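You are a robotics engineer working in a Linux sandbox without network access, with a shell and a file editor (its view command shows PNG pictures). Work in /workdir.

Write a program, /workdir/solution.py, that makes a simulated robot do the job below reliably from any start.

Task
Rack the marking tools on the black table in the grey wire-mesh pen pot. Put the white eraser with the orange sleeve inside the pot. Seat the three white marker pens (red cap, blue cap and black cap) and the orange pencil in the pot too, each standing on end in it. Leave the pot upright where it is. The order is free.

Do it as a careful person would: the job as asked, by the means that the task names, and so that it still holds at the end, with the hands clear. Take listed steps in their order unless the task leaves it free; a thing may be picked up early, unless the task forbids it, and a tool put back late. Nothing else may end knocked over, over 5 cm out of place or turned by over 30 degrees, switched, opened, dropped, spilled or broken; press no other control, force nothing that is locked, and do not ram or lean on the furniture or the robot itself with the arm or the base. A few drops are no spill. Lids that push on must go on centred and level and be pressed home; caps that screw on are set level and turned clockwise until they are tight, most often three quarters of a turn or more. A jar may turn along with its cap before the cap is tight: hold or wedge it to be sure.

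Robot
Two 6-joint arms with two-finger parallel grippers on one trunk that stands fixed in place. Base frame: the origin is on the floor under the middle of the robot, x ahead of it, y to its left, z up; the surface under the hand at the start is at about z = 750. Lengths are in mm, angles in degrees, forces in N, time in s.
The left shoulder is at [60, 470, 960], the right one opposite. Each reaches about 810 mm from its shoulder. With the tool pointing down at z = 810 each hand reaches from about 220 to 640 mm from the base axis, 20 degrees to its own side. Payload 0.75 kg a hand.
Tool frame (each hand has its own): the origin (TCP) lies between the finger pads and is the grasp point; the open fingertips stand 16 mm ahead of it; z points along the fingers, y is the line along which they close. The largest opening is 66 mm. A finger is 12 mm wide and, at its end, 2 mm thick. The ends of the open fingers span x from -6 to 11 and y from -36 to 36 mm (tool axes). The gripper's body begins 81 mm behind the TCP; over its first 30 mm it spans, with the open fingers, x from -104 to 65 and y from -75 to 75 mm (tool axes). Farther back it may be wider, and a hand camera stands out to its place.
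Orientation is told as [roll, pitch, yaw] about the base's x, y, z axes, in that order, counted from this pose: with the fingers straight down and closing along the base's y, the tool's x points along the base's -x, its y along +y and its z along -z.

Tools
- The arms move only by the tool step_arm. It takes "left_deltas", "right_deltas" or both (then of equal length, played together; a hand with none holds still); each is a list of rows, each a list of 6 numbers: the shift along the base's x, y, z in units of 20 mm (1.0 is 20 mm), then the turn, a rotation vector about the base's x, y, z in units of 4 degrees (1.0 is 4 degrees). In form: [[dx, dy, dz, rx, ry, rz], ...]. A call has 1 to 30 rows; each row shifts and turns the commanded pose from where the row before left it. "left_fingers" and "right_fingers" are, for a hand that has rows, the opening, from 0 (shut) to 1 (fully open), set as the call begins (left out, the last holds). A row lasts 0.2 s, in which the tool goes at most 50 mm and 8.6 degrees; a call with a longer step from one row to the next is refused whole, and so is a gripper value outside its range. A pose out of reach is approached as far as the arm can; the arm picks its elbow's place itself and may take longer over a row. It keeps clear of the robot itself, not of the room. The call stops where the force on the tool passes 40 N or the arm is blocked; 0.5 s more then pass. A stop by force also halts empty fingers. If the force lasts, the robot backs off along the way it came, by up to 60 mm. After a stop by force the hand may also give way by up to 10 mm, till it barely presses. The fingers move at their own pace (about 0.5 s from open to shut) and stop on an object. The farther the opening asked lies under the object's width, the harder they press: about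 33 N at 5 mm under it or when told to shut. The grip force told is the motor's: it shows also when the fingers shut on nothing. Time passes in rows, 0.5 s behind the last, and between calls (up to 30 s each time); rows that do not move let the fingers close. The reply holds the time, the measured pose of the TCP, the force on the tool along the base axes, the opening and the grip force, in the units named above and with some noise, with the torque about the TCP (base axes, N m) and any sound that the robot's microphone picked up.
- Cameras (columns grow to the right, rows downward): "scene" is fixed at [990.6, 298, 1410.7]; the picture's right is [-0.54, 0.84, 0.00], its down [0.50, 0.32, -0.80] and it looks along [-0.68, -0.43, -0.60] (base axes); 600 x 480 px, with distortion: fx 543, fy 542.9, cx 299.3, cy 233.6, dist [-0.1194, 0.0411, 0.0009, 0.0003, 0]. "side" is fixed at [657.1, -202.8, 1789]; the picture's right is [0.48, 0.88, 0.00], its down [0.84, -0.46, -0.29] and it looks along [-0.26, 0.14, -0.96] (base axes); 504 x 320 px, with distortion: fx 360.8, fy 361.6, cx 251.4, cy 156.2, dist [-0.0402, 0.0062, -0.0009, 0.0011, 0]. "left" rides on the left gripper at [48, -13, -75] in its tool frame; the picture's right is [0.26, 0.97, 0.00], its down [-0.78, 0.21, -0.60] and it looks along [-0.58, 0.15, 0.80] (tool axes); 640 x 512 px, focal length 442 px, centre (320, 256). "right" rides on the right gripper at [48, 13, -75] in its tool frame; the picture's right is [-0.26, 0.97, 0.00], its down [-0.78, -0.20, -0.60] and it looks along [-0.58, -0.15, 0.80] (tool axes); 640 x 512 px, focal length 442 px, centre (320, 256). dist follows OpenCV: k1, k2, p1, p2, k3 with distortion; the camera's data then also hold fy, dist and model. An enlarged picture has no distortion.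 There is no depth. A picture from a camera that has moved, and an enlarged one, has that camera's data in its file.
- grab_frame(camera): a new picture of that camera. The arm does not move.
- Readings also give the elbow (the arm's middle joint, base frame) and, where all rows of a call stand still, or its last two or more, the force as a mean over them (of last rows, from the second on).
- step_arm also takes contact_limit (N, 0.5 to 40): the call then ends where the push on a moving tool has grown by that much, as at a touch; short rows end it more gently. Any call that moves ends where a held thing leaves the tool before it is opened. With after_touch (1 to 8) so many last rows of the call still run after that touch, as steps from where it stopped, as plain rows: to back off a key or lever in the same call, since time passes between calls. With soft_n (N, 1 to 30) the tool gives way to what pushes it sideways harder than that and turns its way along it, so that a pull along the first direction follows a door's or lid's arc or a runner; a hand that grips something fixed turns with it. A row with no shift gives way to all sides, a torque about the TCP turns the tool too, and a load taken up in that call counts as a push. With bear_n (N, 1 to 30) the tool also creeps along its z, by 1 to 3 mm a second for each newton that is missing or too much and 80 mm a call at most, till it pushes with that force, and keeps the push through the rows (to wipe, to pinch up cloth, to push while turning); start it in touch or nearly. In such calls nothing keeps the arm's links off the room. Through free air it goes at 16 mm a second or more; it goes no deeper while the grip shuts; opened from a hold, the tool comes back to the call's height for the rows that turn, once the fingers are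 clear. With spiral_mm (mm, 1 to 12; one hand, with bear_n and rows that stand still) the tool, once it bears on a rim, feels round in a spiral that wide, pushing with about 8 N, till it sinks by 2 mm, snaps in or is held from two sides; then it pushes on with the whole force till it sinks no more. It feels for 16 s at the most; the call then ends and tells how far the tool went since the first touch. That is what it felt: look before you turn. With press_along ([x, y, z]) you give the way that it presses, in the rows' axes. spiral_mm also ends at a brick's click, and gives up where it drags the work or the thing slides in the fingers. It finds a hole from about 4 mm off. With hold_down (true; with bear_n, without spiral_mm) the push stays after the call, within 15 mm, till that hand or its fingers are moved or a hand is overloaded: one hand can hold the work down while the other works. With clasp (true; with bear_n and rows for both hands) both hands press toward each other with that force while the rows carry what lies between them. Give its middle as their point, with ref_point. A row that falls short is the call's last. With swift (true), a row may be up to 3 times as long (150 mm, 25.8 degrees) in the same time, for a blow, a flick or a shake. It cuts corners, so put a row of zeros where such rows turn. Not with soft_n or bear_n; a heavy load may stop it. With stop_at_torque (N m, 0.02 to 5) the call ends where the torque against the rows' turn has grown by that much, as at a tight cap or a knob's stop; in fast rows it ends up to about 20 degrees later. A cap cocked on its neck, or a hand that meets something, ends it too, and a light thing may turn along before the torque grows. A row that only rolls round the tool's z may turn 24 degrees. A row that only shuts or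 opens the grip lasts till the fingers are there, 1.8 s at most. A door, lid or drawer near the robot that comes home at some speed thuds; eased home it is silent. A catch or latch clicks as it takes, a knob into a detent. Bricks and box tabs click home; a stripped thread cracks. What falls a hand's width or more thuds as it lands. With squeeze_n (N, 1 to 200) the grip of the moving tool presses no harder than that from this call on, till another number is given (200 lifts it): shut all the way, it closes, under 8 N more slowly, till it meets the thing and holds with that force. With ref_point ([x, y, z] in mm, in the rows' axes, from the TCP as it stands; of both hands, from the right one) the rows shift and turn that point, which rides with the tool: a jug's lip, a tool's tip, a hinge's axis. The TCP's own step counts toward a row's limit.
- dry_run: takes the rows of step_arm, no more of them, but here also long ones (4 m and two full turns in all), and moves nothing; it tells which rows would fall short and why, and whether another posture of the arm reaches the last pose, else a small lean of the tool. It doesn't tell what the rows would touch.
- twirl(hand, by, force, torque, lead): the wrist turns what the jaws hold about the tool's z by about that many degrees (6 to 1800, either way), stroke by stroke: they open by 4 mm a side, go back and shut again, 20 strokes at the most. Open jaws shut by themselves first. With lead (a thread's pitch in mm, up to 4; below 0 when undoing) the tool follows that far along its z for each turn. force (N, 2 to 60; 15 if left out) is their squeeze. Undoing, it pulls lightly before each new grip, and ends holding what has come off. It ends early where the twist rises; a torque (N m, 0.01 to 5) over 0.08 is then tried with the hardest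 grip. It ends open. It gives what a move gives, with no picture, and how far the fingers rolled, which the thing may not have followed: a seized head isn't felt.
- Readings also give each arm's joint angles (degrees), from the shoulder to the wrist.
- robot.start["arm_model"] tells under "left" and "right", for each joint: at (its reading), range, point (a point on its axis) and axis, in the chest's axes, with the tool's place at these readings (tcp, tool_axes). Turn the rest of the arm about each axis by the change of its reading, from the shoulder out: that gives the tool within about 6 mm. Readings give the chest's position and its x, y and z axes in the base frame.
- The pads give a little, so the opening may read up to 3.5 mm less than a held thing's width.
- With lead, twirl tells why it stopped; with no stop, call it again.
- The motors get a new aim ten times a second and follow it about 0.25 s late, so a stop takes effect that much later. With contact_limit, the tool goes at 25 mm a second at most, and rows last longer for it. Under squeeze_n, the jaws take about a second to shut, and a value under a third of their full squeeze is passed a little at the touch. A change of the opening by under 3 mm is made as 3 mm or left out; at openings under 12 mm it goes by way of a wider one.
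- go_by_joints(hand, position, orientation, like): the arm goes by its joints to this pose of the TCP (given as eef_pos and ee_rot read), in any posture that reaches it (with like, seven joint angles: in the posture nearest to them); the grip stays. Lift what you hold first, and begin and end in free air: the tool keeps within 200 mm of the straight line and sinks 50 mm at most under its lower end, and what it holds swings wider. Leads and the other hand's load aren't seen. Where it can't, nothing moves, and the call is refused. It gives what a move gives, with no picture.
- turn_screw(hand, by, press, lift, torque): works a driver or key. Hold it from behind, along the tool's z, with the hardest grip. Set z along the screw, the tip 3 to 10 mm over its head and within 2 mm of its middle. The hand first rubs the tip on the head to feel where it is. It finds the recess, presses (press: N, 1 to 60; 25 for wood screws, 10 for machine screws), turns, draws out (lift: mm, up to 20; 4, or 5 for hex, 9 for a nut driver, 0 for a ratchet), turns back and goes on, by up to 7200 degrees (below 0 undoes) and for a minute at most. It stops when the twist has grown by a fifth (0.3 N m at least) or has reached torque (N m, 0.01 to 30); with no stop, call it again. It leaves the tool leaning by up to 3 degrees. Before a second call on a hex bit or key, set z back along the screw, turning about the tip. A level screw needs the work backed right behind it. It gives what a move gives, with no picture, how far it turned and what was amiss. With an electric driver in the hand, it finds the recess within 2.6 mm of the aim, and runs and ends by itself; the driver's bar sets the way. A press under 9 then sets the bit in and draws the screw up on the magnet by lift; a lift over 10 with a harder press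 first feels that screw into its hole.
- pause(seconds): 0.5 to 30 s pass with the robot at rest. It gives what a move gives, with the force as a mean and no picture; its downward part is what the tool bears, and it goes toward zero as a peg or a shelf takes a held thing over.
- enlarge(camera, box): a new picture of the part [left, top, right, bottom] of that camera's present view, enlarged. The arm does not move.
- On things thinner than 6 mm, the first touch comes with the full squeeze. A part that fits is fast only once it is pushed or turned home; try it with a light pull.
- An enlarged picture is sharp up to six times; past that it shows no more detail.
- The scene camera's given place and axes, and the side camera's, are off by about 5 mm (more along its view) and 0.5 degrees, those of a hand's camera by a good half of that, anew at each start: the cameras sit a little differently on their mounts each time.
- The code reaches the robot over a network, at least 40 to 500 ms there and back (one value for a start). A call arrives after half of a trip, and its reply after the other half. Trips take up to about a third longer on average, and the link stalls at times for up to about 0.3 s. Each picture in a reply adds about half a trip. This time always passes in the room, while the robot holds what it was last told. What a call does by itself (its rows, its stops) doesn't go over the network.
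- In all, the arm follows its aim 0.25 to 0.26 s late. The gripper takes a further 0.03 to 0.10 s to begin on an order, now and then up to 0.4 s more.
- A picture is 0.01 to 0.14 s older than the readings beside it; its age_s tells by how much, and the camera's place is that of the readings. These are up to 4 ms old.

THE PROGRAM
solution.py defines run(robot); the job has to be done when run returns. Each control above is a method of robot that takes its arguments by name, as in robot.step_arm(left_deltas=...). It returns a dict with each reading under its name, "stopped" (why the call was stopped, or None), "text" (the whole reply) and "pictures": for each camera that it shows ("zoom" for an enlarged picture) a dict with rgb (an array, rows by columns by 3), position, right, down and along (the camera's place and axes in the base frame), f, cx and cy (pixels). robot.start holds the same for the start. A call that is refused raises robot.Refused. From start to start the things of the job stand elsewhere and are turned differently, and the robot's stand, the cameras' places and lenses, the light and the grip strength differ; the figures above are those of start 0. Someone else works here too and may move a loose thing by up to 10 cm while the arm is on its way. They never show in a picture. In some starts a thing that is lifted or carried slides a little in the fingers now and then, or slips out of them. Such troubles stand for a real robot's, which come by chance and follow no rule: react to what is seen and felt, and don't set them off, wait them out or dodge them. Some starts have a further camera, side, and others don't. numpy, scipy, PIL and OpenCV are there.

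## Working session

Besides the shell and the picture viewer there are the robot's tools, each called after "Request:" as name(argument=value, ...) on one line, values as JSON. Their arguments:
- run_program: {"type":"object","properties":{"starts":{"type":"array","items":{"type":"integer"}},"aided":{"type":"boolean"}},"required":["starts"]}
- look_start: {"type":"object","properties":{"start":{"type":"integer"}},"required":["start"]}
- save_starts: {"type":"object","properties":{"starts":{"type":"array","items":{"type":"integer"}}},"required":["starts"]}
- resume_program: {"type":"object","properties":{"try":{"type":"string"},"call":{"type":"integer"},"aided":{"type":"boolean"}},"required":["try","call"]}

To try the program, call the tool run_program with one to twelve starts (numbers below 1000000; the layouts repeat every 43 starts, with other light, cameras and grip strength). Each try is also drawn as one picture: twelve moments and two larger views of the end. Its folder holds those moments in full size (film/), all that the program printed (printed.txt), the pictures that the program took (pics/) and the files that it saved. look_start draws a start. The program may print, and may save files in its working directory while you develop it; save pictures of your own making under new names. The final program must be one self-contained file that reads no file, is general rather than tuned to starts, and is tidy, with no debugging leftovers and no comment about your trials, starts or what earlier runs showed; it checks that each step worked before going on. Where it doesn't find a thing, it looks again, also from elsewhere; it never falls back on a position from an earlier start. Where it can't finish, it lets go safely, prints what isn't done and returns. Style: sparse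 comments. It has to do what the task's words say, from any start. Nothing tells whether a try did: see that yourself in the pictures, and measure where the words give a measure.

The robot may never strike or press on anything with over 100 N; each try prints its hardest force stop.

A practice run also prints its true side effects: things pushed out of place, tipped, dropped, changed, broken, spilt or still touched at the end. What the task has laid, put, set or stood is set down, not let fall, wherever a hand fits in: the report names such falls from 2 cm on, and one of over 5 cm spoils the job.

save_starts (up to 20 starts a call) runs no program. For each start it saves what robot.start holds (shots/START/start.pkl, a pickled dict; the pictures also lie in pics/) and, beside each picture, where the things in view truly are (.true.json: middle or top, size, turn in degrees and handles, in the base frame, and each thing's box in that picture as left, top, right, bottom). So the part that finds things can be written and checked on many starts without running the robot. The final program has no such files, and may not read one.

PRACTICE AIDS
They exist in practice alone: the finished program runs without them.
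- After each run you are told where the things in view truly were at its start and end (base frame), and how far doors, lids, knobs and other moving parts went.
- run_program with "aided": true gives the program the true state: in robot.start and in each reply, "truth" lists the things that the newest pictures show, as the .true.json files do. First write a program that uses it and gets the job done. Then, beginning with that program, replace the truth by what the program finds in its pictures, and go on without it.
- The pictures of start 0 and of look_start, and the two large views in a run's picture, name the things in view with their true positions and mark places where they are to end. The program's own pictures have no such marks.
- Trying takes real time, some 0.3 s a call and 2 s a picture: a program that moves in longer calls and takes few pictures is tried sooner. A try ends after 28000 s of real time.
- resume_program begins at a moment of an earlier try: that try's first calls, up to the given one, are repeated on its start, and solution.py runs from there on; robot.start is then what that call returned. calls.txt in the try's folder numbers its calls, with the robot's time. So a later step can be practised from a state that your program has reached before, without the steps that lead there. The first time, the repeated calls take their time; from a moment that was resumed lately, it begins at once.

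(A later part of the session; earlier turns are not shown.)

```bash
cd /workdir; sed -n '150,246p;525,620p' runs/043_start762332/dbg.txt | cut -c1-230 | grep -v "discover eraser NOT" 
```

```text
[142] travel left [-35.  34.  64. -19.  71.  65.] err 0.2
[143] pursue n=76 score 0.66 era@[484.  97. 916.] lean 0 moved [-0.2 -0.8  0.3] 0deg le:0.58/0.6 sc:0.73/0.8
[143] pursue n=271 score 0.66 era@[484.  97. 916.] lean 0 moved [-0.2 -0.8  0.3] 0deg le:0.58/0.6 sc:0.73/0.8
[143] t=338 left: era@[484.  97. 916.] lean 1 m0.62; pen@[297. -49. 754.] m0.36; pot@[486.  73. 750.] m0.58
[144] t=338 scene: blu@[408. 291. 759.] m0.85; era@[484.  97. 916.] lean 0 m0.75; pot@[486.  73. 750.] m0.39; red@[602. 208. 759.] m0.86
lower pot cost 2.8 foot [ -1.5 -19.5   9.3] top [ -1.5 -19.5  71.3] az -91
[146] go [485. 100. 941.] miss 1.0 off [ 0.   0.6 -1.1] w 10.4 F [0.0, 0.5, 0.3]
[147] go [485.  99. 939.] miss 0.9 off [ 0.4 -0.4  1. ] w 10.4 F [8.6, -5.6, 4.5]
[148] t=343 left: era@[484.  93. 905.] lean 0 m0.64; pen@[297. -49. 754.] m0.36; pot@[486.  73. 750.] m0.47
[149] go [485.  89. 911.] miss 1.3 off [ 1.  -0.4  0.4] w 10.4 F [1.0, -0.2, 5.2]
[150] go [485.  75. 874.] miss 1.8 off [ 1.3 -0.5  1.1] w 10.4 F [2.9, -2.2, 5.8]
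[151] t=347 left: era@[485.  68. 841.] lean 1 m0.53; pot@[486.  73. 750.] m0.30
[152] go [485.  63. 841.] miss 1.6 off [ 1.3 -0.4  0.5] w 10.4 F [-18.7, 14.3, 1.3]
[153] go [485.  58. 828.] miss 1.3 off [ 0.5 -1.   1.1] w 10.4 F [-11.3, 9.8, 3.0]
[154] grip 17 -> 17.4 tool [485.6  56.3 828.3] lowest 810.4
[155] go [486.  65. 852.] miss 0.9 off [-0.7  0.1 -0.9] w 17.4 F [11.5, -10.5, -6.4]
[156] go [485. 103. 949.] miss 1.4 off [ 1.3 -0.1 -1.1] w 17.4 F [-1.6, 0.4, -8.8]
[157] travel left [-44.  17.  87.   1.  61.   5.] err 0.5
[158] t=362 left: pot@[486.  73. 750.] m0.57
[159] t=362 scene: pot@[486.  73. 750.] m0.47
[158] pursue n=1 score 0.07 era@[484.  52. 794.] lean 0 moved [-0.7  1.   0.8] 0deg le:0.01/1.0 sc:0.13/1.0
[158] pursue n=1786 score 0.24 era@[485.  73. 765.] moved [  0.2  21.5 -28.4] 88deg le:0.26/1.0 sc:0.22/1.0
[160] travel left [-57.  30.  66.  15.  78. -61.] err 0.4
[161] t=368 left: pot@[486.  73. 750.] m0.49
[162] t=368 scene: pot@[486.  73. 750.] m0.42
[161] pursue n=1 score 0.08 era@[484.  51. 793.] lean 3 moved [-0.5  0.1 -1.1] 3deg le:0.04/1.0 sc:0.12/1.0
[161] pursue n=1786 score 0.22 era@[481.  70. 773.] lean 76 moved [ -3.6  18.2 -20.3] 76deg le:0.29/1.0 sc:0.15/1.0
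[163] travel left [-30.  30.  67. -13.  77.  70.] err 0.7
[164] t=377 left: pot@[486.  73. 750.] m0.57
[165] t=377 scene: pot@[486.  73. 750.] m0.47
[164] pursue n=1 score 0.06 era@[485.  52. 794.] lean 3 moved [-0.1  0.7  0.5] 3deg le:0.03/1.0 sc:0.09/1.0
[164] pursue n=1786 score 0.17 era@[486.  73. 765.] moved [  0.7  22.1 -28.5] 89deg le:0.14/1.0 sc:0.20/1.0
===== eraser
[166] travel left [  8. -25. 128.   0.  77.   0.] err 0.3
[167] t=385 scene: bla@[ 430. -246.  759.] m0.86; blu@[408. 291. 759.] m0.87; pen@[297. -49. 754.] m0.75; pot@[486.  73. 750.] m0.39; red@[602. 208. 759.] m0.92
[168] travel left [-44.  17.  88.   1.  61.   5.] err 0.4
[169] t=392 left: pot@[486.  73. 750.] m0.57
[170] t=392 scene: pot@[486.  73. 750.] m0.48
[169] pursue n=1 score 0.06 era@[485.  53. 794.] lean 3 moved [-0.2  1.4  0.3] 3deg le:0.01/1.0 sc:0.11/1.0
[169] pursue n=1786 score 0.24 era@[485.  73. 765.] moved [  0.3  21.5 -28.5] 86deg le:0.24/1.0 sc:0.24/1.0
[171] travel left [-57.  30.  66.  15.  78. -61.] err 0.3
[172] t=398 left: pot@[486.  73. 750.] m0.46
[173] t=398 scene: pot@[486.  73. 750.] m0.43
[172] pursue n=1 score 0.07 era@[484.  51. 793.] lean 3 moved [-0.4  0.  -1.1] 3deg le:0.03/1.0 sc:0.11/1.0
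[172] pursue n=1786 score 0.21 era@[484.  83. 785.] lean 23 moved [-0.5 31.2 -8.4] 157deg le:0.22/1.0 sc:0.19/1.0
[174] travel left [-30.  30.  67. -13.  77.  70.] err 0.5
[175] t=406 left: pot@[486.  73. 750.] m0.57
[176] t=406 scene: pot@[486.  73. 750.] m0.48
[175] pursue n=1 score 0.06 era@[485.  52. 795.] lean 2 moved [0.5 1.1 1.7] 2deg le:0.00/1.0 sc:0.12/1.0
[175] pursue n=1786 score 0.16 era@[486.  74. 765.] moved [  0.9  22.4 -28.5] 88deg le:0.14/1.0 sc:0.19/1.0
[190] travel left [-61.   1. 101.   1.  69.   5.] err 0.5
[192] travel left [-46.  23.  69.   1.  78.   5.] err 0.3
[194] travel left [-37.  30.  70.   1.  55.   5.] err 0.2
[196] travel left [-43. -34. 133.   1.  72.   4.] err 0.3
[198] travel left [-28.  -4. 106.   1.  68.   4.] err 0.3
[200] travel left [-21.  29.  60.   1.  82.   5.] err 0.3
[202] travel left [ -7. -20. 116.   1.  95.   4.] err 0.4
[204] travel left [ -4. -15. 117.   1.  68.   4.] err 0.6
[206] travel left [-3. 19. 75.  1. 76.  5.] err 0.2
[208] travel left [  8. -25. 128.   0.  77.   0.] err 0.6
[209] travel right [ 42. -35. 133.  -1.  72.   3.] err 0.6
[211] travel right [ 28.  -4. 107.  -1.  67.   3.] err 0.3
[213] travel right [21. 28. 61. -1. 80.  3.] err 0.3
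[215] travel right [  6. -21. 116.  -1.  94.   3.] err 0.4
[217] travel right [  4. -15. 118.  -1.  67.   2.] err 0.3
[219] travel right [ 3. 19. 76. -1. 74.  3.] err 0.2
===== red marker
plan left cost 0.0 pot slant 50 tool [579. 262. 767.] az -67 cpu 110
===== pencil
plan right cost 0.3 pot slant 66 tool [348. -49. 768.] az 176 cpu 161
[424] travel right [  51.   41.   60.    7.   84. -124.] err 0.9
[425] t=861 right: 
[426] travel right [  61.   27.   67.   -5.   76. -152.] err 0.6
[427] t=865 right: pen@[297. -46. 754.] m0.45
[428] travel right [  49.   49.   60.   18.   85. -128.] err 0.7
[429] go [347. -50. 828.] miss 1.5 off [ 0.3 -1.  -1.7] w 23.8 F [6.5, 7.1, 1.9]
[430] t=870 right: pen@[297. -46. 754.] m0.15
[431] go [347. -50. 786.] miss 1.7 off [ 1.2 -0.4  1.8] w 23.8 F [-0.6, -1.9, 4.0]
[432] t=872 right: pen@[297. -47. 754.] m0.17
[433] go [347. -50. 778.] miss 0.9 off [ 0.6 -0.5  0.5] w 23.8 F [0.5, 0.4, 5.1]
[438] touch 1.3 Fz 6.0
[439] grip 0 -> 6.4 tool [348.  -49.6 769. ] lowest 751.1
[440] go [348. -50. 789.] miss 1.7 off [-0.8 -0.3 -2.4] w 6.4 F [1.3, 1.8, -8.5]
[441] go [347. -50. 828.] miss 0.7 off [ 0.2 -0.2 -1.1] w 6.4 F [-0.4, 0.7, -8.7]
[442] pursue n=76 score 0.88 pen@[291. -44. 808.] moved [-5.   1.4 -6.1] 5deg ri:0.88/0.4 sc:0.00/0.0
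[442] pursue n=361 score 0.86 pen@[292. -43. 807.] lean 84 moved [-4.5  1.6 -7.5] 6deg ri:0.86/0.4 sc:0.00/0.0
[442] t=886 right: pen@[297. -45. 813.] m0.83
[443] t=886 scene: 
[446] travel right [34. 37. 77. 96. 56. 69.] err 0.6
[447] pursue n=76 score 0.75 pen@[484.  31. 971.] lean 16 moved [ 0.3 -0.5 -0.2] 1deg ri:0.76/0.5 sc:0.74/0.9
[447] pursue n=361 score 0.75 pen@[484.  31. 971.] lean 16 moved [ 0.3 -0.5 -0.2] 1deg ri:0.76/0.5 sc:0.74/0.9
[447] t=902 right: pen@[484.  31. 971.] lean 16 m0.77; pot@[486.  74. 749.] m0.52
[448] t=902 scene: pen@[484.  31. 970.] lean 16 m0.75; pot@[486.  74. 749.] m0.63
[447] pursue n=1 score 0.07 era@[484.  53. 794.] lean 1 moved [-1.  2.  0.] 2deg ri:0.07/0.2 sc:0.08/1.0
[447] pursue n=878 score 0.27 era@[485.  84. 786.] lean 21 moved [ 0.1 32.3 -7.1] 159deg ri:0.00/0.0 sc:0.27/0.4
[447] pursue n=1 score 0.67 red@[504.  66. 821.] lean 0 moved [-0.3 -0.1  0.1] 0deg ri:0.00/0.0 sc:0.67/1.0
[447] pursue n=1 score 0.54 blu@[465.  64. 822.] lean 0 moved [ 0.2 -0.5  1. ] 0deg ri:0.45/1.0 sc:0.63/0.7
[447] pursue n=1 score 0.51 bla@[463.  85. 822.] lean 1 moved [ 0.3 -0.2  0.4] 1deg ri:0.57/0.4 sc:0.43/0.3
lower pot cost 3.4 foot [ 0.  15.6  7.6] top [  0.  -19.7 130.6] az 90
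[449] go [ 484.    6. 1008.] miss 0.7 off [-0.6  0.4  0.4] w 6.4 F [-11.9, -7.5, 2.6]
[450] go [484.  15. 976.] miss 0.9 off [-0.4  0.7  0. ] w 6.4 F [-14.7, -11.1, 3.6]
[451] t=907 right: pen@[483.  45. 931.] lean 16 m0.73
[452] go [484.  23. 948.] miss 0.8 off [ 0.6  0.2 -0.3] w 6.4 F [-13.6, -9.7, 5.2]
[453] go [485.  29. 911.] miss 0.4 off [ 0.3 -0.2 -0. ] w 6.4 F [-10.4, -7.2, 5.1]
[454] t=911 right: pen@[484.  58. 867.] lean 17 m0.75
[457] go [485.  39. 878.] miss 2.0 off [1.3 0.2 2.1] w 6.4 F [5.9, 2.7, 5.1]
[458] go [485.  43. 864.] miss 9.5 off [ 3.3  1.  14.5] w 6.4 F [-11.4, -11.1, 12.7]
[459] grip 15 -> 15.5 tool [488.3  43.9 878.5] lowest 858.3
[460] go [488.  37. 903.] miss 3.3 off [-0.7 -0.3 -5.1] w 15.5 F [15.5, 13.4, -11.2]
[461] go [ 484.    3. 1016.] miss 2.0 off [-0.8 -0.7 -2.7] w 15.5 F [16.6, 12.5, -5.4]
[463] travel right [53. 40. 49. -1. 75.  3.] err 0.8
[464] t=937 right: pot@[486.  75. 749.] m0.43
[465] t=937 scene: pot@[487.  75. 749.] m0.50
[464] pursue n=1 score 0.02 era@[485.  51. 794.] lean 4 moved [-0.2  0.1  0.2] 4deg ri:0.00/1.0 sc:0.03/1.0
[464] pursue n=673 score 0.25 era@[475.  83. 785.] lean 2 moved [-9.6 32.1 -8.7] 1deg ri:0.00/0.0 sc:0.25/0.3
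[464] pursue n=1 score 0.58 red@[505.  67. 821.] lean 0 moved [1.6 1.8 0. ] 0deg ri:0.42/0.9 sc:0.73/1.0
[464] pursue n=1 score 0.50 blu@[466.  66. 821.] lean 0 moved [ 0.5  2.2 -1. ] 0deg ri:0.45/1.0 sc:0.54/0.9
[464] pursue n=1 score 0.53 bla@[463.  87. 822.] lean 1 moved [ 0.3  2.1 -0.3] 1deg ri:0.56/0.6 sc:0.45/0.2
[464] pursue n=1 score 0.03 pen@[488.  76. 836.] lean 20 moved [-1.1  1.5  0.3] 3deg ri:0.01/0.6 sc:0.07/0.4
[464] pursue n=1568 score 0.25 pen@[504.  75. 819.] lean 1 moved [ 14.7   0.8 -17.1] 18deg ri:0.26/0.4 sc:0.01/0.0
[466] travel right [ 28.  47.  60.  47.  67. -89.] err 0.9
[467] t=945 right: pot@[487.  75. 749.] m0.55
[468] t=945 scene: pot@[487.  75. 749.] m0.57
[467] pursue n=1 score -0.00 pen@[490.  74. 835.] lean 18 moved [ 0.9  0.1 -1. ] 1deg ri:-0.08/0.9 sc:0.10/0.4
[467] pursue n=1570 score 0.19 pen@[476. 102. 816.] lean 18 moved [-13.8  28.3 -19.6] 22deg ri:0.32/0.4 sc:0.10/0.6
[470] travel right [ 77.  47.  59. -48.  67.  94.] err 0.9
[471] t=956 right: pot@[487.  75. 749.] m0.53
[472] t=956 scene: pot@[487.  75. 749.] m0.57
[471] pursue n=1 score 0.13 pen@[490.  74. 836.] lean 16 moved [ 0.5 -0.2 -0.1] 3deg ri:0.03/0.2 sc:0.17/0.4
[471] pursue n=1564 score 0.23 pen@[480.  73. 809.] lean 34 moved [ -9.5  -1.4 -27.5] 18deg ri:0.15/0.4 sc:0.29/0.7
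===== pencil
[474] travel right [ -8. -25. 128.   0.  77.  -0.] err 0.6
[475] t=967 scene: pot@[487.  75. 749.] m0.45
[475] discover pencil NOT FOUND
[476] travel left [-43.  17.  88.   1.  61.   4.] err 0.3
[477] t=973 left: pot@[487.  75. 749.] m0.60
[478] t=973 scene: pot@[487.  75. 749.] m0.56
[477] pursue n=1 score -1.00 era@[475.  83. 785.] lean 2 moved [0. 0. 0.] 0deg le:-0.07/0.4 sc:0.26/0.4
[477] pursue n=690 score 0.18 era@[484.  78. 766.] moved [  9.1  -5.3 -18.5] 87deg le:0.20/0.5 sc:0.17/0.8
[477] pursue n=1 score 0.71 red@[505.  67. 821.] lean 0 moved [ 0.  -0.1  0.2] 0deg le:0.69/0.5 sc:0.72/1.0
[477] pursue n=1 score 0.58 blu@[466.  66. 822.] lean 0 moved [-0.2  0.   0.3] 0deg le:0.56/0.6 sc:0.59/0.9
[477] pursue n=1 score -1.00 bla@[463.  87. 822.] lean 1 moved [0. 0. 0.] 0deg le:0.59/1.0 sc:0.28/0.2
[477] pursue n=353 score 0.20 bla@[481.  47. 823.] lean 2 moved [ 17.8 -39.3   1. ] 2deg le:0.33/0.4 sc:0.12/1.0
[477] pursue n=1 score 0.12 pen@[489.  74. 836.] lean 18 moved [-0.8  0.2 -0.1] 0deg le:0.12/0.7 sc:0.11/0.5
[477] pursue n=1570 score 0.22 pen@[475. 103. 816.] lean 17 moved [-14.8  29.3 -19.7] 19deg le:0.24/1.0 sc:0.21/0.6
[479] travel left [-56.  30.  67.  15.  77. -61.] err 0.4
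[480] t=981 left: pot@[487.  75. 749.] m0.47
[481] t=981 scene: pot@[487.  75. 749.] m0.53
[480] pursue n=1 score -1.00 era@[475.  83. 785.] lean 2 moved [0. 0. 0.] 0deg le:0.01/0.0 sc:0.26/0.4
[480] pursue n=701 score 0.21 era@[478.  79. 785.] lean 1 moved [ 3.  -4.2  0.2] 1deg le:0.03/0.0 sc:0.25/0.2
[480] pursue n=1 score 0.59 bla@[463.  87. 821.] lean 1 moved [ 0.   0.1 -0.3] 1deg le:0.74/1.0 sc:0.20/0.2
[480] pursue n=1 score 0.05 pen@[490.  74. 836.] lean 19 moved [ 0.7 -0.   0.4] 1deg le:-0.01/0.3 sc:0.10/0.4
[480] pursue n=1571 score 0.32 pen@[495.  67. 809.] lean 34 moved [  5.8  -6.8 -27.3] 19deg le:0.62/0.4 sc:0.10/0.7
[482] travel left [  8. -25. 128.   0.  77.   0.] err 0.2
strays []
cpu 192 calls 483 pictures 188 attempts {'eraser': 4, 'pencil': 2, 'red marker': 1, 'blue marker': 3, 'black marker': 2}
left [ 0.2 -0.1  0.1 -1.  -0.5 -5. ] [2.2 2.4 0.8] [1.8 0.6 3.2] sd [0.3 0.4 0.4]
right [-0.5 -0.3  0.2  0.8  0.5 -2.9] [4.4 2.3 0.5] [-1.6  2.3 -1.9] sd [0.4 0.4 0.5]
scene [-1.8 -2.3  3.3] [-0.7 -0.5  0.1]
```

```bash
cd /workdir/dev; cat i_plan.py
```

```text
# ---------------------------------------------------------------- planning

STAND_FRONT, STAND_TOP = 178, 845
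AZIMUTHS = np.radians(np.arange(-165, 181, 15))
SAFE_LOW, SAFE_HIGH = vec(305, -400), vec(590, 300)

# Tilts, leans and skews of the tool on a lying thing.
USUAL_ANGLES = (0, 12, 24, 36, 47), (0, 8), (0, 20)
ALL_ANGLES = (0, 8, 16, 24, 32, 40, 45, 49, 52), (0, 6, 12, 16), (0, 10, 20, 30, 38)


class Room:
    """What the hands have to keep clear of."""

    def __init__(self, belief, skip=(), bumps=()):
        self.pot = belief.pose("pot").p if "pot" in belief.base else None
        self.balls = np.vstack([*belief.balls(skip).values(), *bumps, NO_BALL])

    def gap(self, balls, table=True):
        (x, y, z), r = balls[:, :3].T, balls[:, 3]
        gaps = [np.maximum(x - STAND_FRONT, z - STAND_TOP),
                np.maximum(np.hypot(x - 60, np.abs(y) - 470) - 100, z - 1000),
                (cdist(balls[:, :3], self.balls[:, :3]) - self.balls[:, 3]).min(1)]
        if table:
            gaps.append(z - TABLE)
        if self.pot is not None:
            gaps.append(wall_gap(x - self.pot[0], y - self.pot[1], z))
        return float((np.min(gaps, 0) - r).min())

    def veiled(self, eye, points):
        """The share of these points on the table that the eye sees only through the pot."""
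        if self.pot is None or not len(points):
            return 0.0
        t = np.linspace(0, POT.height / (eye[2] - TABLE), 12)[:, None, None]
        return (norm((points + t * (eye - points) - self.pot)[..., :2], axis=2) < POT.radius + 5).any(0).mean()

    def arm_gap(self, hand, q, tool, carried=None):
        balls = [finger_balls(FULL_OPENING), body_balls(hand)] + ([] if carried is None else [carried])
        return self.gap(np.vstack([placed(np.vstack(balls), tool), link_balls(hand, q)]))


def wall_gap(x, y, z):
    across = np.hypot(x, y) - (POT.radius + POT.inner) / 2
    return np.hypot(across, np.maximum(z - TABLE - POT.height + 1.7, 0)) - 1.8


def route(belief, hand, goal, room, carried=None):
    """How far the shoulder has to rise on the way to a posture."""
    start, ts = belief.q[hand], np.linspace(0, 1, 25)
    best = (-math.inf, 0)
    for lift in np.radians([0, 5, 10, 16, 24, 34, 46]):
        path = [between(start, goal, lift, t) for t in ts]
        gaps = np.array([room.arm_gap(hand, q, belief.tool(hand, q=q), carried) for q in path])
        wanted = np.minimum(35, np.minimum(gaps[0] - 4 + 150 * ts, gaps[-1] - 4 + 150 * (1 - ts)))
        best = max(best, (min((gaps - wanted).min(), 0), -lift))
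        if best[0] >= 0:
            break
    return -best[1]


def viewpoint(belief, hand, target, azimuth, tilt, distance, rolled=False, watched=()):
    """The posture nearest to the wished one from which the hand's camera sees a target past the fingers."""
    best, room = (math.inf, None), Room(belief)
    for turn in np.radians([0, 20, -20, 45, -45, 75, -75, 110, -110, 150, -150]):
        for more in np.radians([0, 15, -20, 30, 45]):
            for farther in (0, 50, 110, 190):
                R = pointing(azimuth + turn, tilt + more) @ rot_z(math.pi * rolled)
                ray = vec(48, 0, -75) + (distance + farther) * vec(-0.4, 0, 0.92)
                tool = Pose(target - R @ ray, R)
                q = belief.joints(hand, tool)
                cost = abs(turn) + 1.5 * abs(more) + farther / 120 + awkwardness(q)
                cost += 4 * room.veiled(tool(vec(48, 0, -75)), watched)
                if cost < best[0] and room.arm_gap(hand, q, tool) > 45:
                    best = (cost, q)
    return best[1]


def grip_width(name, grip):
    return 2 * float(SHAPES[name].half @ np.abs(grip.R[1]))


def squared(grip):
    """The grip as the closing fingers leave it: centred and flat against the pads."""
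    k = 1 + np.argmax(np.abs(grip.R[1, 1:]))
    turn = turn_between(grip.R[:, k] * np.sign(grip.R[1, k]), vec(0, 1, 0))
    turned = Pose(PINCH, rot_of(turn)) @ grip.moved(-PINCH)
    return Pose(turned.p * (1, 0, 1), turned.R)


def foot_of(name, grip):
    """The free end of a held thing and the direction from it to the fingers, in the tool frame."""
    back = grip.R[:, 0] * -math.copysign(1, grip.p @ grip.R[:, 0])
    return grip.p - back * SHAPES[name].length / 2, back


def slant_of(name, grip):
    back = foot_of(name, grip)[1]
    return math.atan2(back[0], -back[2])


class Grasp:
    """The pose of a thing in the tool frame as the fingers reach it, and where it is to go next."""

    def __init__(self, name, grip, cost, goal, opening=None):
        self.name, self.grip, self.cost, self.goal = name, grip, cost, goal
        self.width = grip_width(name, squared(grip))
        self.opening = opening or self.width + 16

    def tool(self, pose):
        return pose @ self.grip.inv()


def side_grasp(name, pose, cost, goal, end, tilt, inset, rolled=False, lean=0, skew=0):
    """The tool points along a lying thing, or skew to it, with its fingertips on the table at inset from one end."""
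    along = -end * unit(pose.R[:, 0] * (1, 1, 0))
    across, ahead, sine = np.cross(UP, along), bearing(heading(along) + rad(skew)), math.sin(rad(skew))
    width, height = 2 * SHAPES[name].half @ np.abs(across @ pose.R), 2 * (pose.p[2] - TABLE)
    rear = height * (1 if name == "eraser" else 0.75) * math.tan(rad(tilt + (20 if rolled else 13)))
    front = 11 * math.cos(rad(tilt))
    opening = (width + 16 - max(abs(skew) / 7, abs(lean) / 3) + (rear + front) * abs(sine)) / math.cos(rad(skew))
    rise = (opening + width) / 2 * math.sin(rad(abs(lean))) / (0.45 * height)
    leaning = rot_of(ahead * rad(lean))
    R = leaning @ pointing(heading(ahead), rad(tilt)) @ rot_z(math.pi * rolled)
    spot = pose.p - along * (SHAPES[name].length / 2 - inset) + across * sine * (rear - front) / 2
    tool = Pose(spot - R @ vec(-3 if rolled else 8, 0, 16), R)
    tool = tool.moved(leaning[:, 2] * (TABLE - placed(finger_points(opening), tool)[:, 2].min()) / leaning[2, 2])
    holds = rise < (1.5 if name == "eraser" else 1) and opening <= FULL_OPENING
    cost += 1.5 * rise ** 3 + (skew / 30) ** 2 if holds else math.inf
    return Grasp(name, tool.inv() @ pose, cost, goal, opening)


def top_grips(name, pose, tilts):
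    """Grips from above on a thing that stands, across the eraser's thin side; each with its tilt and cost."""
    foot, top = ends(name, pose)
    inset = 9 if name == "eraser" else 22 if name == "pencil" and pose.R[2, 0] > 0 else 14
    upright = rot_of(turn_between(UP, top - foot))
    for turn, tilt, rolled in itertools.product(range(0, 360, 180 if name == "eraser" else 45), tilts, (0, 1)):
        R = upright @ pointing(heading(pose.R[:, 1]) + rad(turn), rad(tilt)) @ rot_z(math.pi * rolled)
        tool = Pose(top - inset * unit(top - foot) - R @ vec(2.5, 0, 16), R)
        yield tool.inv() @ pose, tilt, 0.3 * rolled + 6 * abs(R[2, 1])


def onward_grasps(name, pose):
    """Grasps by one end, from which a thing goes into the pot or, if it is the lying eraser, onto its end."""
    if on_end(pose):
        return [Grasp(name, grip, cost, "pot") for grip, _, cost in top_grips(name, pose, (16, 8, 23, 0, 31, 40))]
    if name == "eraser":
        return [side_grasp(name, pose, abs(tilt - 42) / 30, "stand", end, tilt, 9)
                for end in (1, -1) for tilt in (42, 48, 35)]
    return [side_grasp(name, pose, abs(tilt - 40) / 60, "pot", end, tilt, 22 if name == "pencil" and end > 0 else 13)
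            for end in (1, -1) for tilt in (40, 47, 32, 24)]


def relay_grasps(name, pose, tilts, leans, skews):
    """Grasps that serve only to lay a thing down in a handier place."""
    if on_end(pose):
        return [Grasp(name, grip, cost + tilt / 60, "stand" if name == "eraser" else "lay")
                for grip, tilt, cost in top_grips(name, pose, tilts)]
    middle = SHAPES[name].length / 2
    leans, skews = ({sign * angle for angle in angles for sign in (1, -1)} for angles in (leans, skews))
    ways = itertools.product((1, -1), tilts, (middle, 0.3 * middle + 2), (False, True), leans, skews)
    return [side_grasp(name, pose, 0.3 * rolled + 0.4 * (inset < middle) + abs(tilt - 12) / 80, "lay",
                       end, tilt, inset, rolled, lean, skew)
            for end, tilt, inset, rolled, lean, skew in ways if abs(skew) < 2 * inset]


def pushed(name, pose, offset, side, steps):
    """A lying thing is pushed squarely at offset from its middle: where it ends, and the way of the pushed spot."""
    inertia, spots = (0.4 * SHAPES[name].length) ** 2, []
    for _ in range(steps + 1):
        across = side * np.cross(UP, pose.R[:, 0])
        spots.append(pose((offset, 0, 0)) - across * (SHAPES[name].half @ np.abs(across @ pose.R)))
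        step = 10 * across / (offset ** 2 + inertia)
        last, pose = pose, pose.moved(inertia * step, np.cross(offset * pose.R[:, 0], step))
    return last, np.array(spots)


def pushing_tools(spots, R):
    """The poses in which the lower of the open fingers follows these spots, and how far it overhangs them."""
    finger = np.split(finger_points(FULL_OPENING), 2)[int(R[2, 1] < 0)][:, :3] @ R.T
    tip, height = finger[np.argmin(finger[:, 2])], 2 * (spots[0, 2] - TABLE)
    low, way = finger[finger[:, 2] < tip[2] + height] - tip, unit(spots[-1] - spots[0])
    lead = low[low @ way > (low @ way).max() - 2].mean(0)
    spots = np.vstack([spots[0] - 10 * unit(spots[1] - spots[0]), spots[1:]])
    overhang = (lead @ way - (low[low[:, 2] < 3] @ way).max()) / height
    return [Pose(place, R) for place in (spots - lead) * (1, 1, 0) + TABLE * UP - tip], overhang


class Placing:
    """Where a held thing is set down, along which line it comes, and how far it keeps aside at the rim."""

    def __init__(self, cost=math.inf, pose=None, way=UP, goal="pot", aside=0 * UP):
        self.cost, self.pose, self.way, self.goal, self.aside = cost, pose, way, goal, aside

    def tool(self, grip, height=0.0):
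        return (self.pose @ grip.inv()).moved(self.way * height / self.way[2] + self.aside * (height > 60))


def line_gaps(room, feet, leans, radius):
    """The room about pens that stand at these places from the pot's middle, with these slopes."""
    near = room.balls[norm(room.balls[:, :2] - room.pot[:2], axis=1) < 70] - (*room.pot[:2], FLOOR, 0)
    gap = POT.bore - radius - np.maximum(norm(feet, axis=1), norm(feet + leans * (POT.height - POT.floor), axis=1))
    feet, ways = np.c_[feet, 0 * gap], unit(np.c_[leans + 0 * feet, 0 * gap + 1])
    for ball in near:
        gap = np.minimum(gap, norm(np.cross(ball[:3] - feet, ways), axis=1) - ball[3] - radius)
    return gap


def free_lines(name, room, later):
    """Feet on the pot's floor and directions along which a pen goes in, with their costs."""
    r, depth = SHAPES[name].radius, POT.height - POT.floor
    spots = grid(32.5, 2.5)
    upright = line_gaps(room, spots, 0, r)
    spots = spots[(upright > min(upright.max() - 2, -6)) & (norm(spots, axis=1) < POT.bore - r)]
    leans = np.array([(0, 0)] + [math.tan(rad(lean)) * bearing(rad(a))[:2]
                                 for lean in (4, 8, 12, 16) for a in range(0, 360, 30)])
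    cost = np.zeros(len(spots))
    if later:
        others = grid(25, 5)
        others = others[norm(others, axis=1) < 26]
        kept = np.minimum(line_gaps(room, others, 0, 9), (cdist(spots, others) - 18) / 3)
        if later > 1:
            kept = np.minimum(np.minimum(kept[:, :, None], kept[:, None]), (cdist(others, others) - 18) / 3).max(2)
        cost = 0.2 * np.maximum(5.5 - kept.max(1), 0) ** 2
    feet, cost, leans = np.repeat(spots, len(leans), 0), np.repeat(cost, len(leans)), np.tile(leans, (len(spots), 1))
    gap, steep, top = line_gaps(room, feet, leans, r), norm(leans, axis=1), feet + leans * depth
    ahead = (top * unit(leans)).sum(1)
    askew = (top ** 2).sum(1) - ahead ** 2
    topple = np.sqrt(np.maximum((POT.bore - r) ** 2 - askew, 0)) - ahead
    if name == "pencil":
        # Unless it leans squarely on the rim, it rolls along it.
        cost += np.where(steep > 0.1, 0.06 * topple + askew / 170, 3.5)
    else:
        cost += np.where(steep > 0.1, 1 + 0.06 * topple, 8 * steep)
    cost += 0.25 * np.maximum(5.5 - gap, 0) ** 2
    if later:
        shoulder = min(SHOULDER.values(), key=lambda s: norm(s - room.pot))
        cost += 0.04 * (25 - feet @ unit(unit((room.pot - shoulder)[:2]) + (0.5, 0)))
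    order = np.argsort(cost)
    kinds = np.c_[np.round(feet / 7.5), np.round(top / 12)][order]
    order = order[np.sort(np.unique(kinds, axis=0, return_index=True)[1])][:120]
    return [(cost[k] - cost.min(), vec(*(feet[k] + room.pot[:2]), FLOOR), unit(np.r_[leans[k], 1]))
            for k in order if gap[k] > min(gap.max() - 2, 0.5)]


class Planner:
    """Chooses grasps and placings for one thing, as the room stands now."""

    def __init__(self, eyes, name, bumps, wary):
        self.belief, self.name, self.room = eyes.belief, name, Room(eyes.belief, [name], bumps)
        self.bare, self.clear, self.known = eyes.bare, eyes.clear, {}
        self.cameras = [view.told.p for view in eyes.fixed.values()]
        self.wish_to_see = 6 if wary else 1.5 if name == "pencil" else 0.5
        later = sum("marker" in other and other not in eyes.racked and other != name for other in TOOLS)
        self.lines = None if name == "eraser" else free_lines(name, self.room, later)

    def hand_cost(self, hand, tool, opening, way=UP, rises=(0, 25, 60), least_gap=6):
        """Awkwardness and closeness to other things, in a pose and on the way down to it."""
        tools = [tool.moved(rise * way) for rise in rises]
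        joints, cost = [], 0.0
        for raised in tools:
            joints.append(self.belief.joints(hand, raised))
            cost += awkwardness(joints[-1]) * 1.4 / len(rises)
            if cost == math.inf:
                return cost
        fingers = finger_points(opening)
        roomy = 6 if norm((tool.p - self.room.pot)[:2]) < 50 else 12
        for raised, q in zip(tools, joints):
            tips = self.room.gap(placed(fingers, raised), table=False)
            if tips <= 1.5:
                return math.inf
            body = self.room.gap(np.vstack([placed(body_balls(hand), raised), link_balls(hand, q)]))
            if body < least_gap:
                return math.inf
            cost += max(0, 1 - tips / roomy) + max(0, 1 - body / 20) + max(0, 6 - body)
        low = placed(fingers, tool)
        low = low[low[:, 2] < TABLE + 9]
        return cost + (3 * max(0, 1 - self.clear(low).min() / 8) if len(low) else 0)

    def eraser_into_pot(self, hand, grip):
        """The eraser stays upright while the fingers take it as far down as they fit."""
        opening = grip_width("eraser", grip) + 5
        foot, back = foot_of("eraser", grip)
        R = pointing(0, slant_of("eraser", grip)) @ rot_z(math.pi)
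        R = rot_of(turn_between(R @ back, UP)) @ R
        points = placed(np.vstack([finger_points(opening), placed(Eraser.balls, grip)]), Pose(-R @ foot, R))
        options = {}
        for x, y in grid(24, 1.5)[np.abs(grid(24, 1.5)[:, 1]) < 5]:
            for drop in range(0, 43, 3):
                across, z = np.hypot(points[:, 0] + x, points[:, 1] + y), points[:, 2] + FLOOR + drop
                outside = (across > POT.inner) & (z < TABLE + POT.height)
                gap = (np.where(outside, -9, wall_gap(across, 0, z)) - points[:, 3]).min()
                if gap > 1.6:
                    cost = drop / 4 + 0.25 * max(4 - gap, 0) ** 2 + (20 - abs(x)) / 25
                    options.setdefault((x // 8, drop // 9), []).append((cost, x, y, drop))
        best = Placing()
        for cost, x, y, drop in sorted(map(min, options.values())):
            slope = np.clip(R[0, 2] / R[2, 2], (-17 - x) / POT.height, (17 - x) / POT.height)
            for azimuth in AZIMUTHS if best.pose is None else ():
                tool = Pose(self.room.pot * (1, 1, 0), rot_z(azimuth)) @ Pose(vec(x, y, FLOOR + drop) - R @ foot, R)
                way = unit(slope * bearing(azimuth) + UP)
                total = cost + self.hand_cost(hand, tool, opening, way, (0, 15, 135))
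                swept = np.vstack([placed(Eraser.balls, (tool @ grip).moved(rise * way)) for rise in (0, 60)])
                if total < best.cost and depths(swept, self.room.balls).max() < -1:
                    best = Placing(total, tool @ grip, way)
        return best

    def obscurity(self, hand, tool, grip):
        """How badly the fixed cameras would show a held pen swinging in the fingers."""
        q, (foot, back) = self.belief.joints(hand, tool), foot_of(self.name, grip)
        if q is None:
            return 1.0
        points = tool(foot + np.linspace(0, 70, 6)[:, None] * back)
        arm = arm_balls(hand, q, tool, grip_width(self.name, grip))
        shown = max(np.mean(~behind(eye, points, arm)) * abs(unit(eye - points[0]) @ tool.R[:, 1])
                    for eye in self.cameras)
        return max(1 - shown / 0.35, 0)

    def pen_into_pot(self, hand, grip):
        foot, back = foot_of(self.name, grip)
        turns = []
        for azimuth in AZIMUTHS:
            R = pointing(azimuth, slant_of(self.name, grip)) @ rot_z(math.pi)
            tools = [Pose(self.room.pot + 60 * UP + x * bearing(azimuth) - R @ foot, R) for x in (0, -25)]
            if min(awkwardness(self.belief.joints(hand, tool)) for tool in tools) < 3:
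                turns.append((self.wish_to_see * self.obscurity(hand, tools[0].moved(90 * UP), grip), R))
        least = min((unseen for unseen, _ in turns), default=0)
        options = [(cost + drop / 6 + unseen - least, R, spot + way * drop, way)
                   for unseen, R in turns for cost, spot, way in self.lines for drop in (0, 7, 14)]
        best = Placing()
        for cost, R, spot, way in sorted(options, key=lambda entry: entry[0]):
            if cost > best.cost - 0.1:
                break
            R = rot_of(turn_between(R @ back, way)) @ R
            tool = Pose(spot - R @ foot, R)
            cost += self.hand_cost(hand, tool, grip_width(self.name, grip) + 8, way, (0, 25, 150))
            if cost < best.cost:
                shifts, radius = grid(8, 1), SHAPES[self.name].radius
                gaps = line_gaps(self.room, (spot - self.room.pot)[:2] + shifts, way[:2] / way[2], radius)
                aside = shifts[np.argmax(np.minimum(gaps, 11) - 0.1 * norm(shifts, axis=1))]
                best = Placing(cost, tool @ grip, way, aside=np.r_[aside, 0])
        return best

    def onto_table(self, hand, grip, goal):
        """A bare spot from which the thing is easily taken further, lying or standing."""
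        name, slant = self.name, slant_of(self.name, grip)
        if goal == "stand":
            R = pointing(0, slant) @ rot_z(math.pi)
        else:
            R = pointing(0, -slant % math.pi - math.pi / 2)
        rest = resting(name, Pose(R=R @ grip.R))
        if name != "eraser":
            rest = Pose(rest.p, rot_of(turn_between(R @ grip.R[:, 0], rest.R[:, 0])) @ R @ grip.R)
        opening = grip_width(name, grip) + 10
        rest = rest.moved(UP * max(0, TABLE - 1 - placed(finger_points(opening), rest @ grip.inv())[:, 2].min()))
        spots = grid(420, 30) + (450, 0)
        spots = spots[((spots > SAFE_LOW) & (spots < SAFE_HIGH)).all(1)]
        options, here = [], self.belief.pose(name).p
        for azimuth in AZIMUTHS:
            balls = placed(SHAPES[name].balls, Pose(R=rot_z(azimuth) @ rest.R))[:, :2] + spots[:, None]
            others = cdist(balls.reshape(-1, 2), self.room.balls[:, :2]).min(1).reshape(len(spots), -1) - 9
            margin = np.min([self.bare(balls), others, norm(balls - self.room.pot[:2], axis=2) - POT.radius - 15,
                             np.minimum(balls - SAFE_LOW, SAFE_HIGH - balls).min(2) + 40], (0, 2)) - SHAPES[name].radius
            cost = 2.5 * np.maximum(1 - margin / 45, 0) + norm(spots - here[:2], axis=1) / 400
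            options += [(c, azimuth, *spot) for c, spot in zip(cost[margin > 14], spots[margin > 14])]
        best, nexts = Placing(), onward_grasps(name, resting(name, rest))
        least = min(grasp.cost + self.onward_cost(taker, grasp, True) for taker in HANDS for grasp in nexts)
        tried = 0
        for cost, azimuth, x, y in sorted(options):
            if cost + least > best.cost - 0.5 - tried / 100 or least == math.inf:
                break
            pose = Pose((x, y, 0), rot_z(azimuth)) @ rest
            cost += self.hand_cost(hand, pose @ grip.inv(), opening)
            if cost < best.cost:
                tried += 1
                cost += self.best_grasp(resting(name, pose), nexts, best.cost - cost, rough=True)[0]
                if cost < best.cost:
                    best = Placing(cost, pose, UP, goal)
        return best

    def placing(self, hand, grip, goal):
        if goal != "pot":
            return self.onto_table(hand, grip, goal)
        return self.eraser_into_pot(hand, grip) if self.name == "eraser" else self.pen_into_pot(hand, grip)

    def onward_cost(self, hand, grasp, rough):
        grip = squared(grasp.grip)
        if grasp.goal != "pot" and rough:
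            distances = {side: norm(self.room.pot - SHOULDER[side]) for side in HANDS}
            return 1 + min((distances[hand] - min(distances.values())) / 25, 2)
        if grasp.goal != "pot":
            return self.placing(hand, grip, grasp.goal).cost
        key = (hand, *np.round(foot_of(self.name, grip)[0]))
            self.known[key] = self.placing(hand, grip, "pot").cost

    def best_grasp(self, pose, grasps, bound=math.inf, rough=False, tries=8):
        options = [(grasp.cost + self.hand_cost(hand, grasp.tool(pose), grasp.opening), hand, grasp)
                   for hand in HANDS for grasp in grasps if grasp.cost < bound]
        best, balls = (math.inf, None, None), SHAPES[self.name].balls
        gap = min(self.room.gap(placed(balls, pose), table=False), 5)
        for cost, hand, grasp in sorted(options, key=lambda entry: entry[0]):
            if cost >= min(best[0], bound) or tries <= 0 and best[1]:
                break
            if self.room.gap(placed(balls, grasp.tool(pose) @ squared(grasp.grip)), table=False) < gap - 3:
                continue
            tries -= 1
            cost += self.onward_cost(hand, grasp, rough)
            if cost < best[0]:
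                best = (cost, hand, grasp)
        return best

    def grasp(self, failed, relays):
        """The hand and the grasp, if any, that bring the thing into the pot most surely; failed grasps are shunned."""
        pose = self.belief.pose(self.name)

        def fresh(grasps):
            for grasp in grasps:
                grasp.cost += 2 * sum(not differs(grasp.tool(pose), other, 20, 29) for other in failed)
            return grasps

        direct = fresh(onward_grasps(self.name, pose))
        cost, hand, grasp = self.best_grasp(pose, direct, tries=2 if direct[0].goal != "pot" else 8)
        detour = 2.5 + 3 * relays
        for tolerable, angles in ((1, USUAL_ANGLES), (5, ALL_ANGLES)):
            if cost > detour + tolerable:
                other = self.best_grasp(pose, fresh(relay_grasps(self.name, pose, *angles)), cost - detour, tries=1)
                if other[0] + detour < cost:
                    cost, hand, grasp = other[0] + detour, *other[1:]
        return hand, grasp

    def hardship(self, pose):
        """The mean cost of grasping the thing if it lay like this, or a little turned."""
        costs = []
        for turned in (pose.moved(0 * UP, rad(turn) * UP) for turn in (-15, 0, 15)):
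            grasps = onward_grasps(self.name, turned) + relay_grasps(self.name, turned, *USUAL_ANGLES)
            costs.append(min([8] + [grasp.cost + self.hand_cost(hand, grasp.tool(turned), grasp.opening)
                                    for grasp in grasps if grasp.cost < 8 for hand in HANDS]))
        return np.mean(costs)

    def push_aims(self):
        """Free places to which a lying thing may be pushed, each with its cost and the way of the pushed spot."""
        pose, shape = self.belief.pose(self.name), SHAPES[self.name]
        gap = min(self.room.gap(placed(shape.balls, pose), table=False), 12)
        for offset, side in itertools.product(vec(-0.4, -0.2, 0, 0.2, 0.4) * shape.length, (1, -1)):
            for steps in () if on_end(pose) else (2, 3, 5, 7):
                end, spots = pushed(self.name, pose, offset, side, steps)
                balls = placed(shape.balls, end)
                if self.room.gap(balls, table=False) < gap - 1 or self.bare(balls).min() < 15:
                    break
                yield self.hardship(end) + steps / 10, end, spots

    def push(self):
        """The hand and its poses, if any, that push a lying thing to where it can be grasped, and that place."""
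        best, fingers, balls = (math.inf, None, None, None), finger_points(FULL_OPENING), SHAPES[self.name].balls
        before = placed(balls, self.belief.pose(self.name))
        for cost, end, spots in sorted(self.push_aims(), key=lambda aim: aim[0]):
            if cost > min(best[0] - 2, 8):
                break
            for azimuth, tilt, roll in itertools.product(range(-120, 121, 10), range(15, 56, 5), range(0, 360, 15)):
                tools, overhang = pushing_tools(spots, pointing(rad(azimuth), rad(tilt)) @ rot_z(rad(roll)))
                for hand in HANDS:
                    total = cost + overhang ** 2 / 2
                    for tool in (tools[0], tools[-1], tools[len(tools) // 2]):
                        if total < best[0]:
                            total += self.hand_cost(hand, tool, FULL_OPENING, least_gap=1) / 2
                    if (total < best[0] and depths(placed(fingers, tools[0]), before).max() < -4
                            and depths(placed(fingers, tools[-1]), placed(balls, end)).max() < 2):
                        best = (total, hand, tools, end)
        return best[1:]
```

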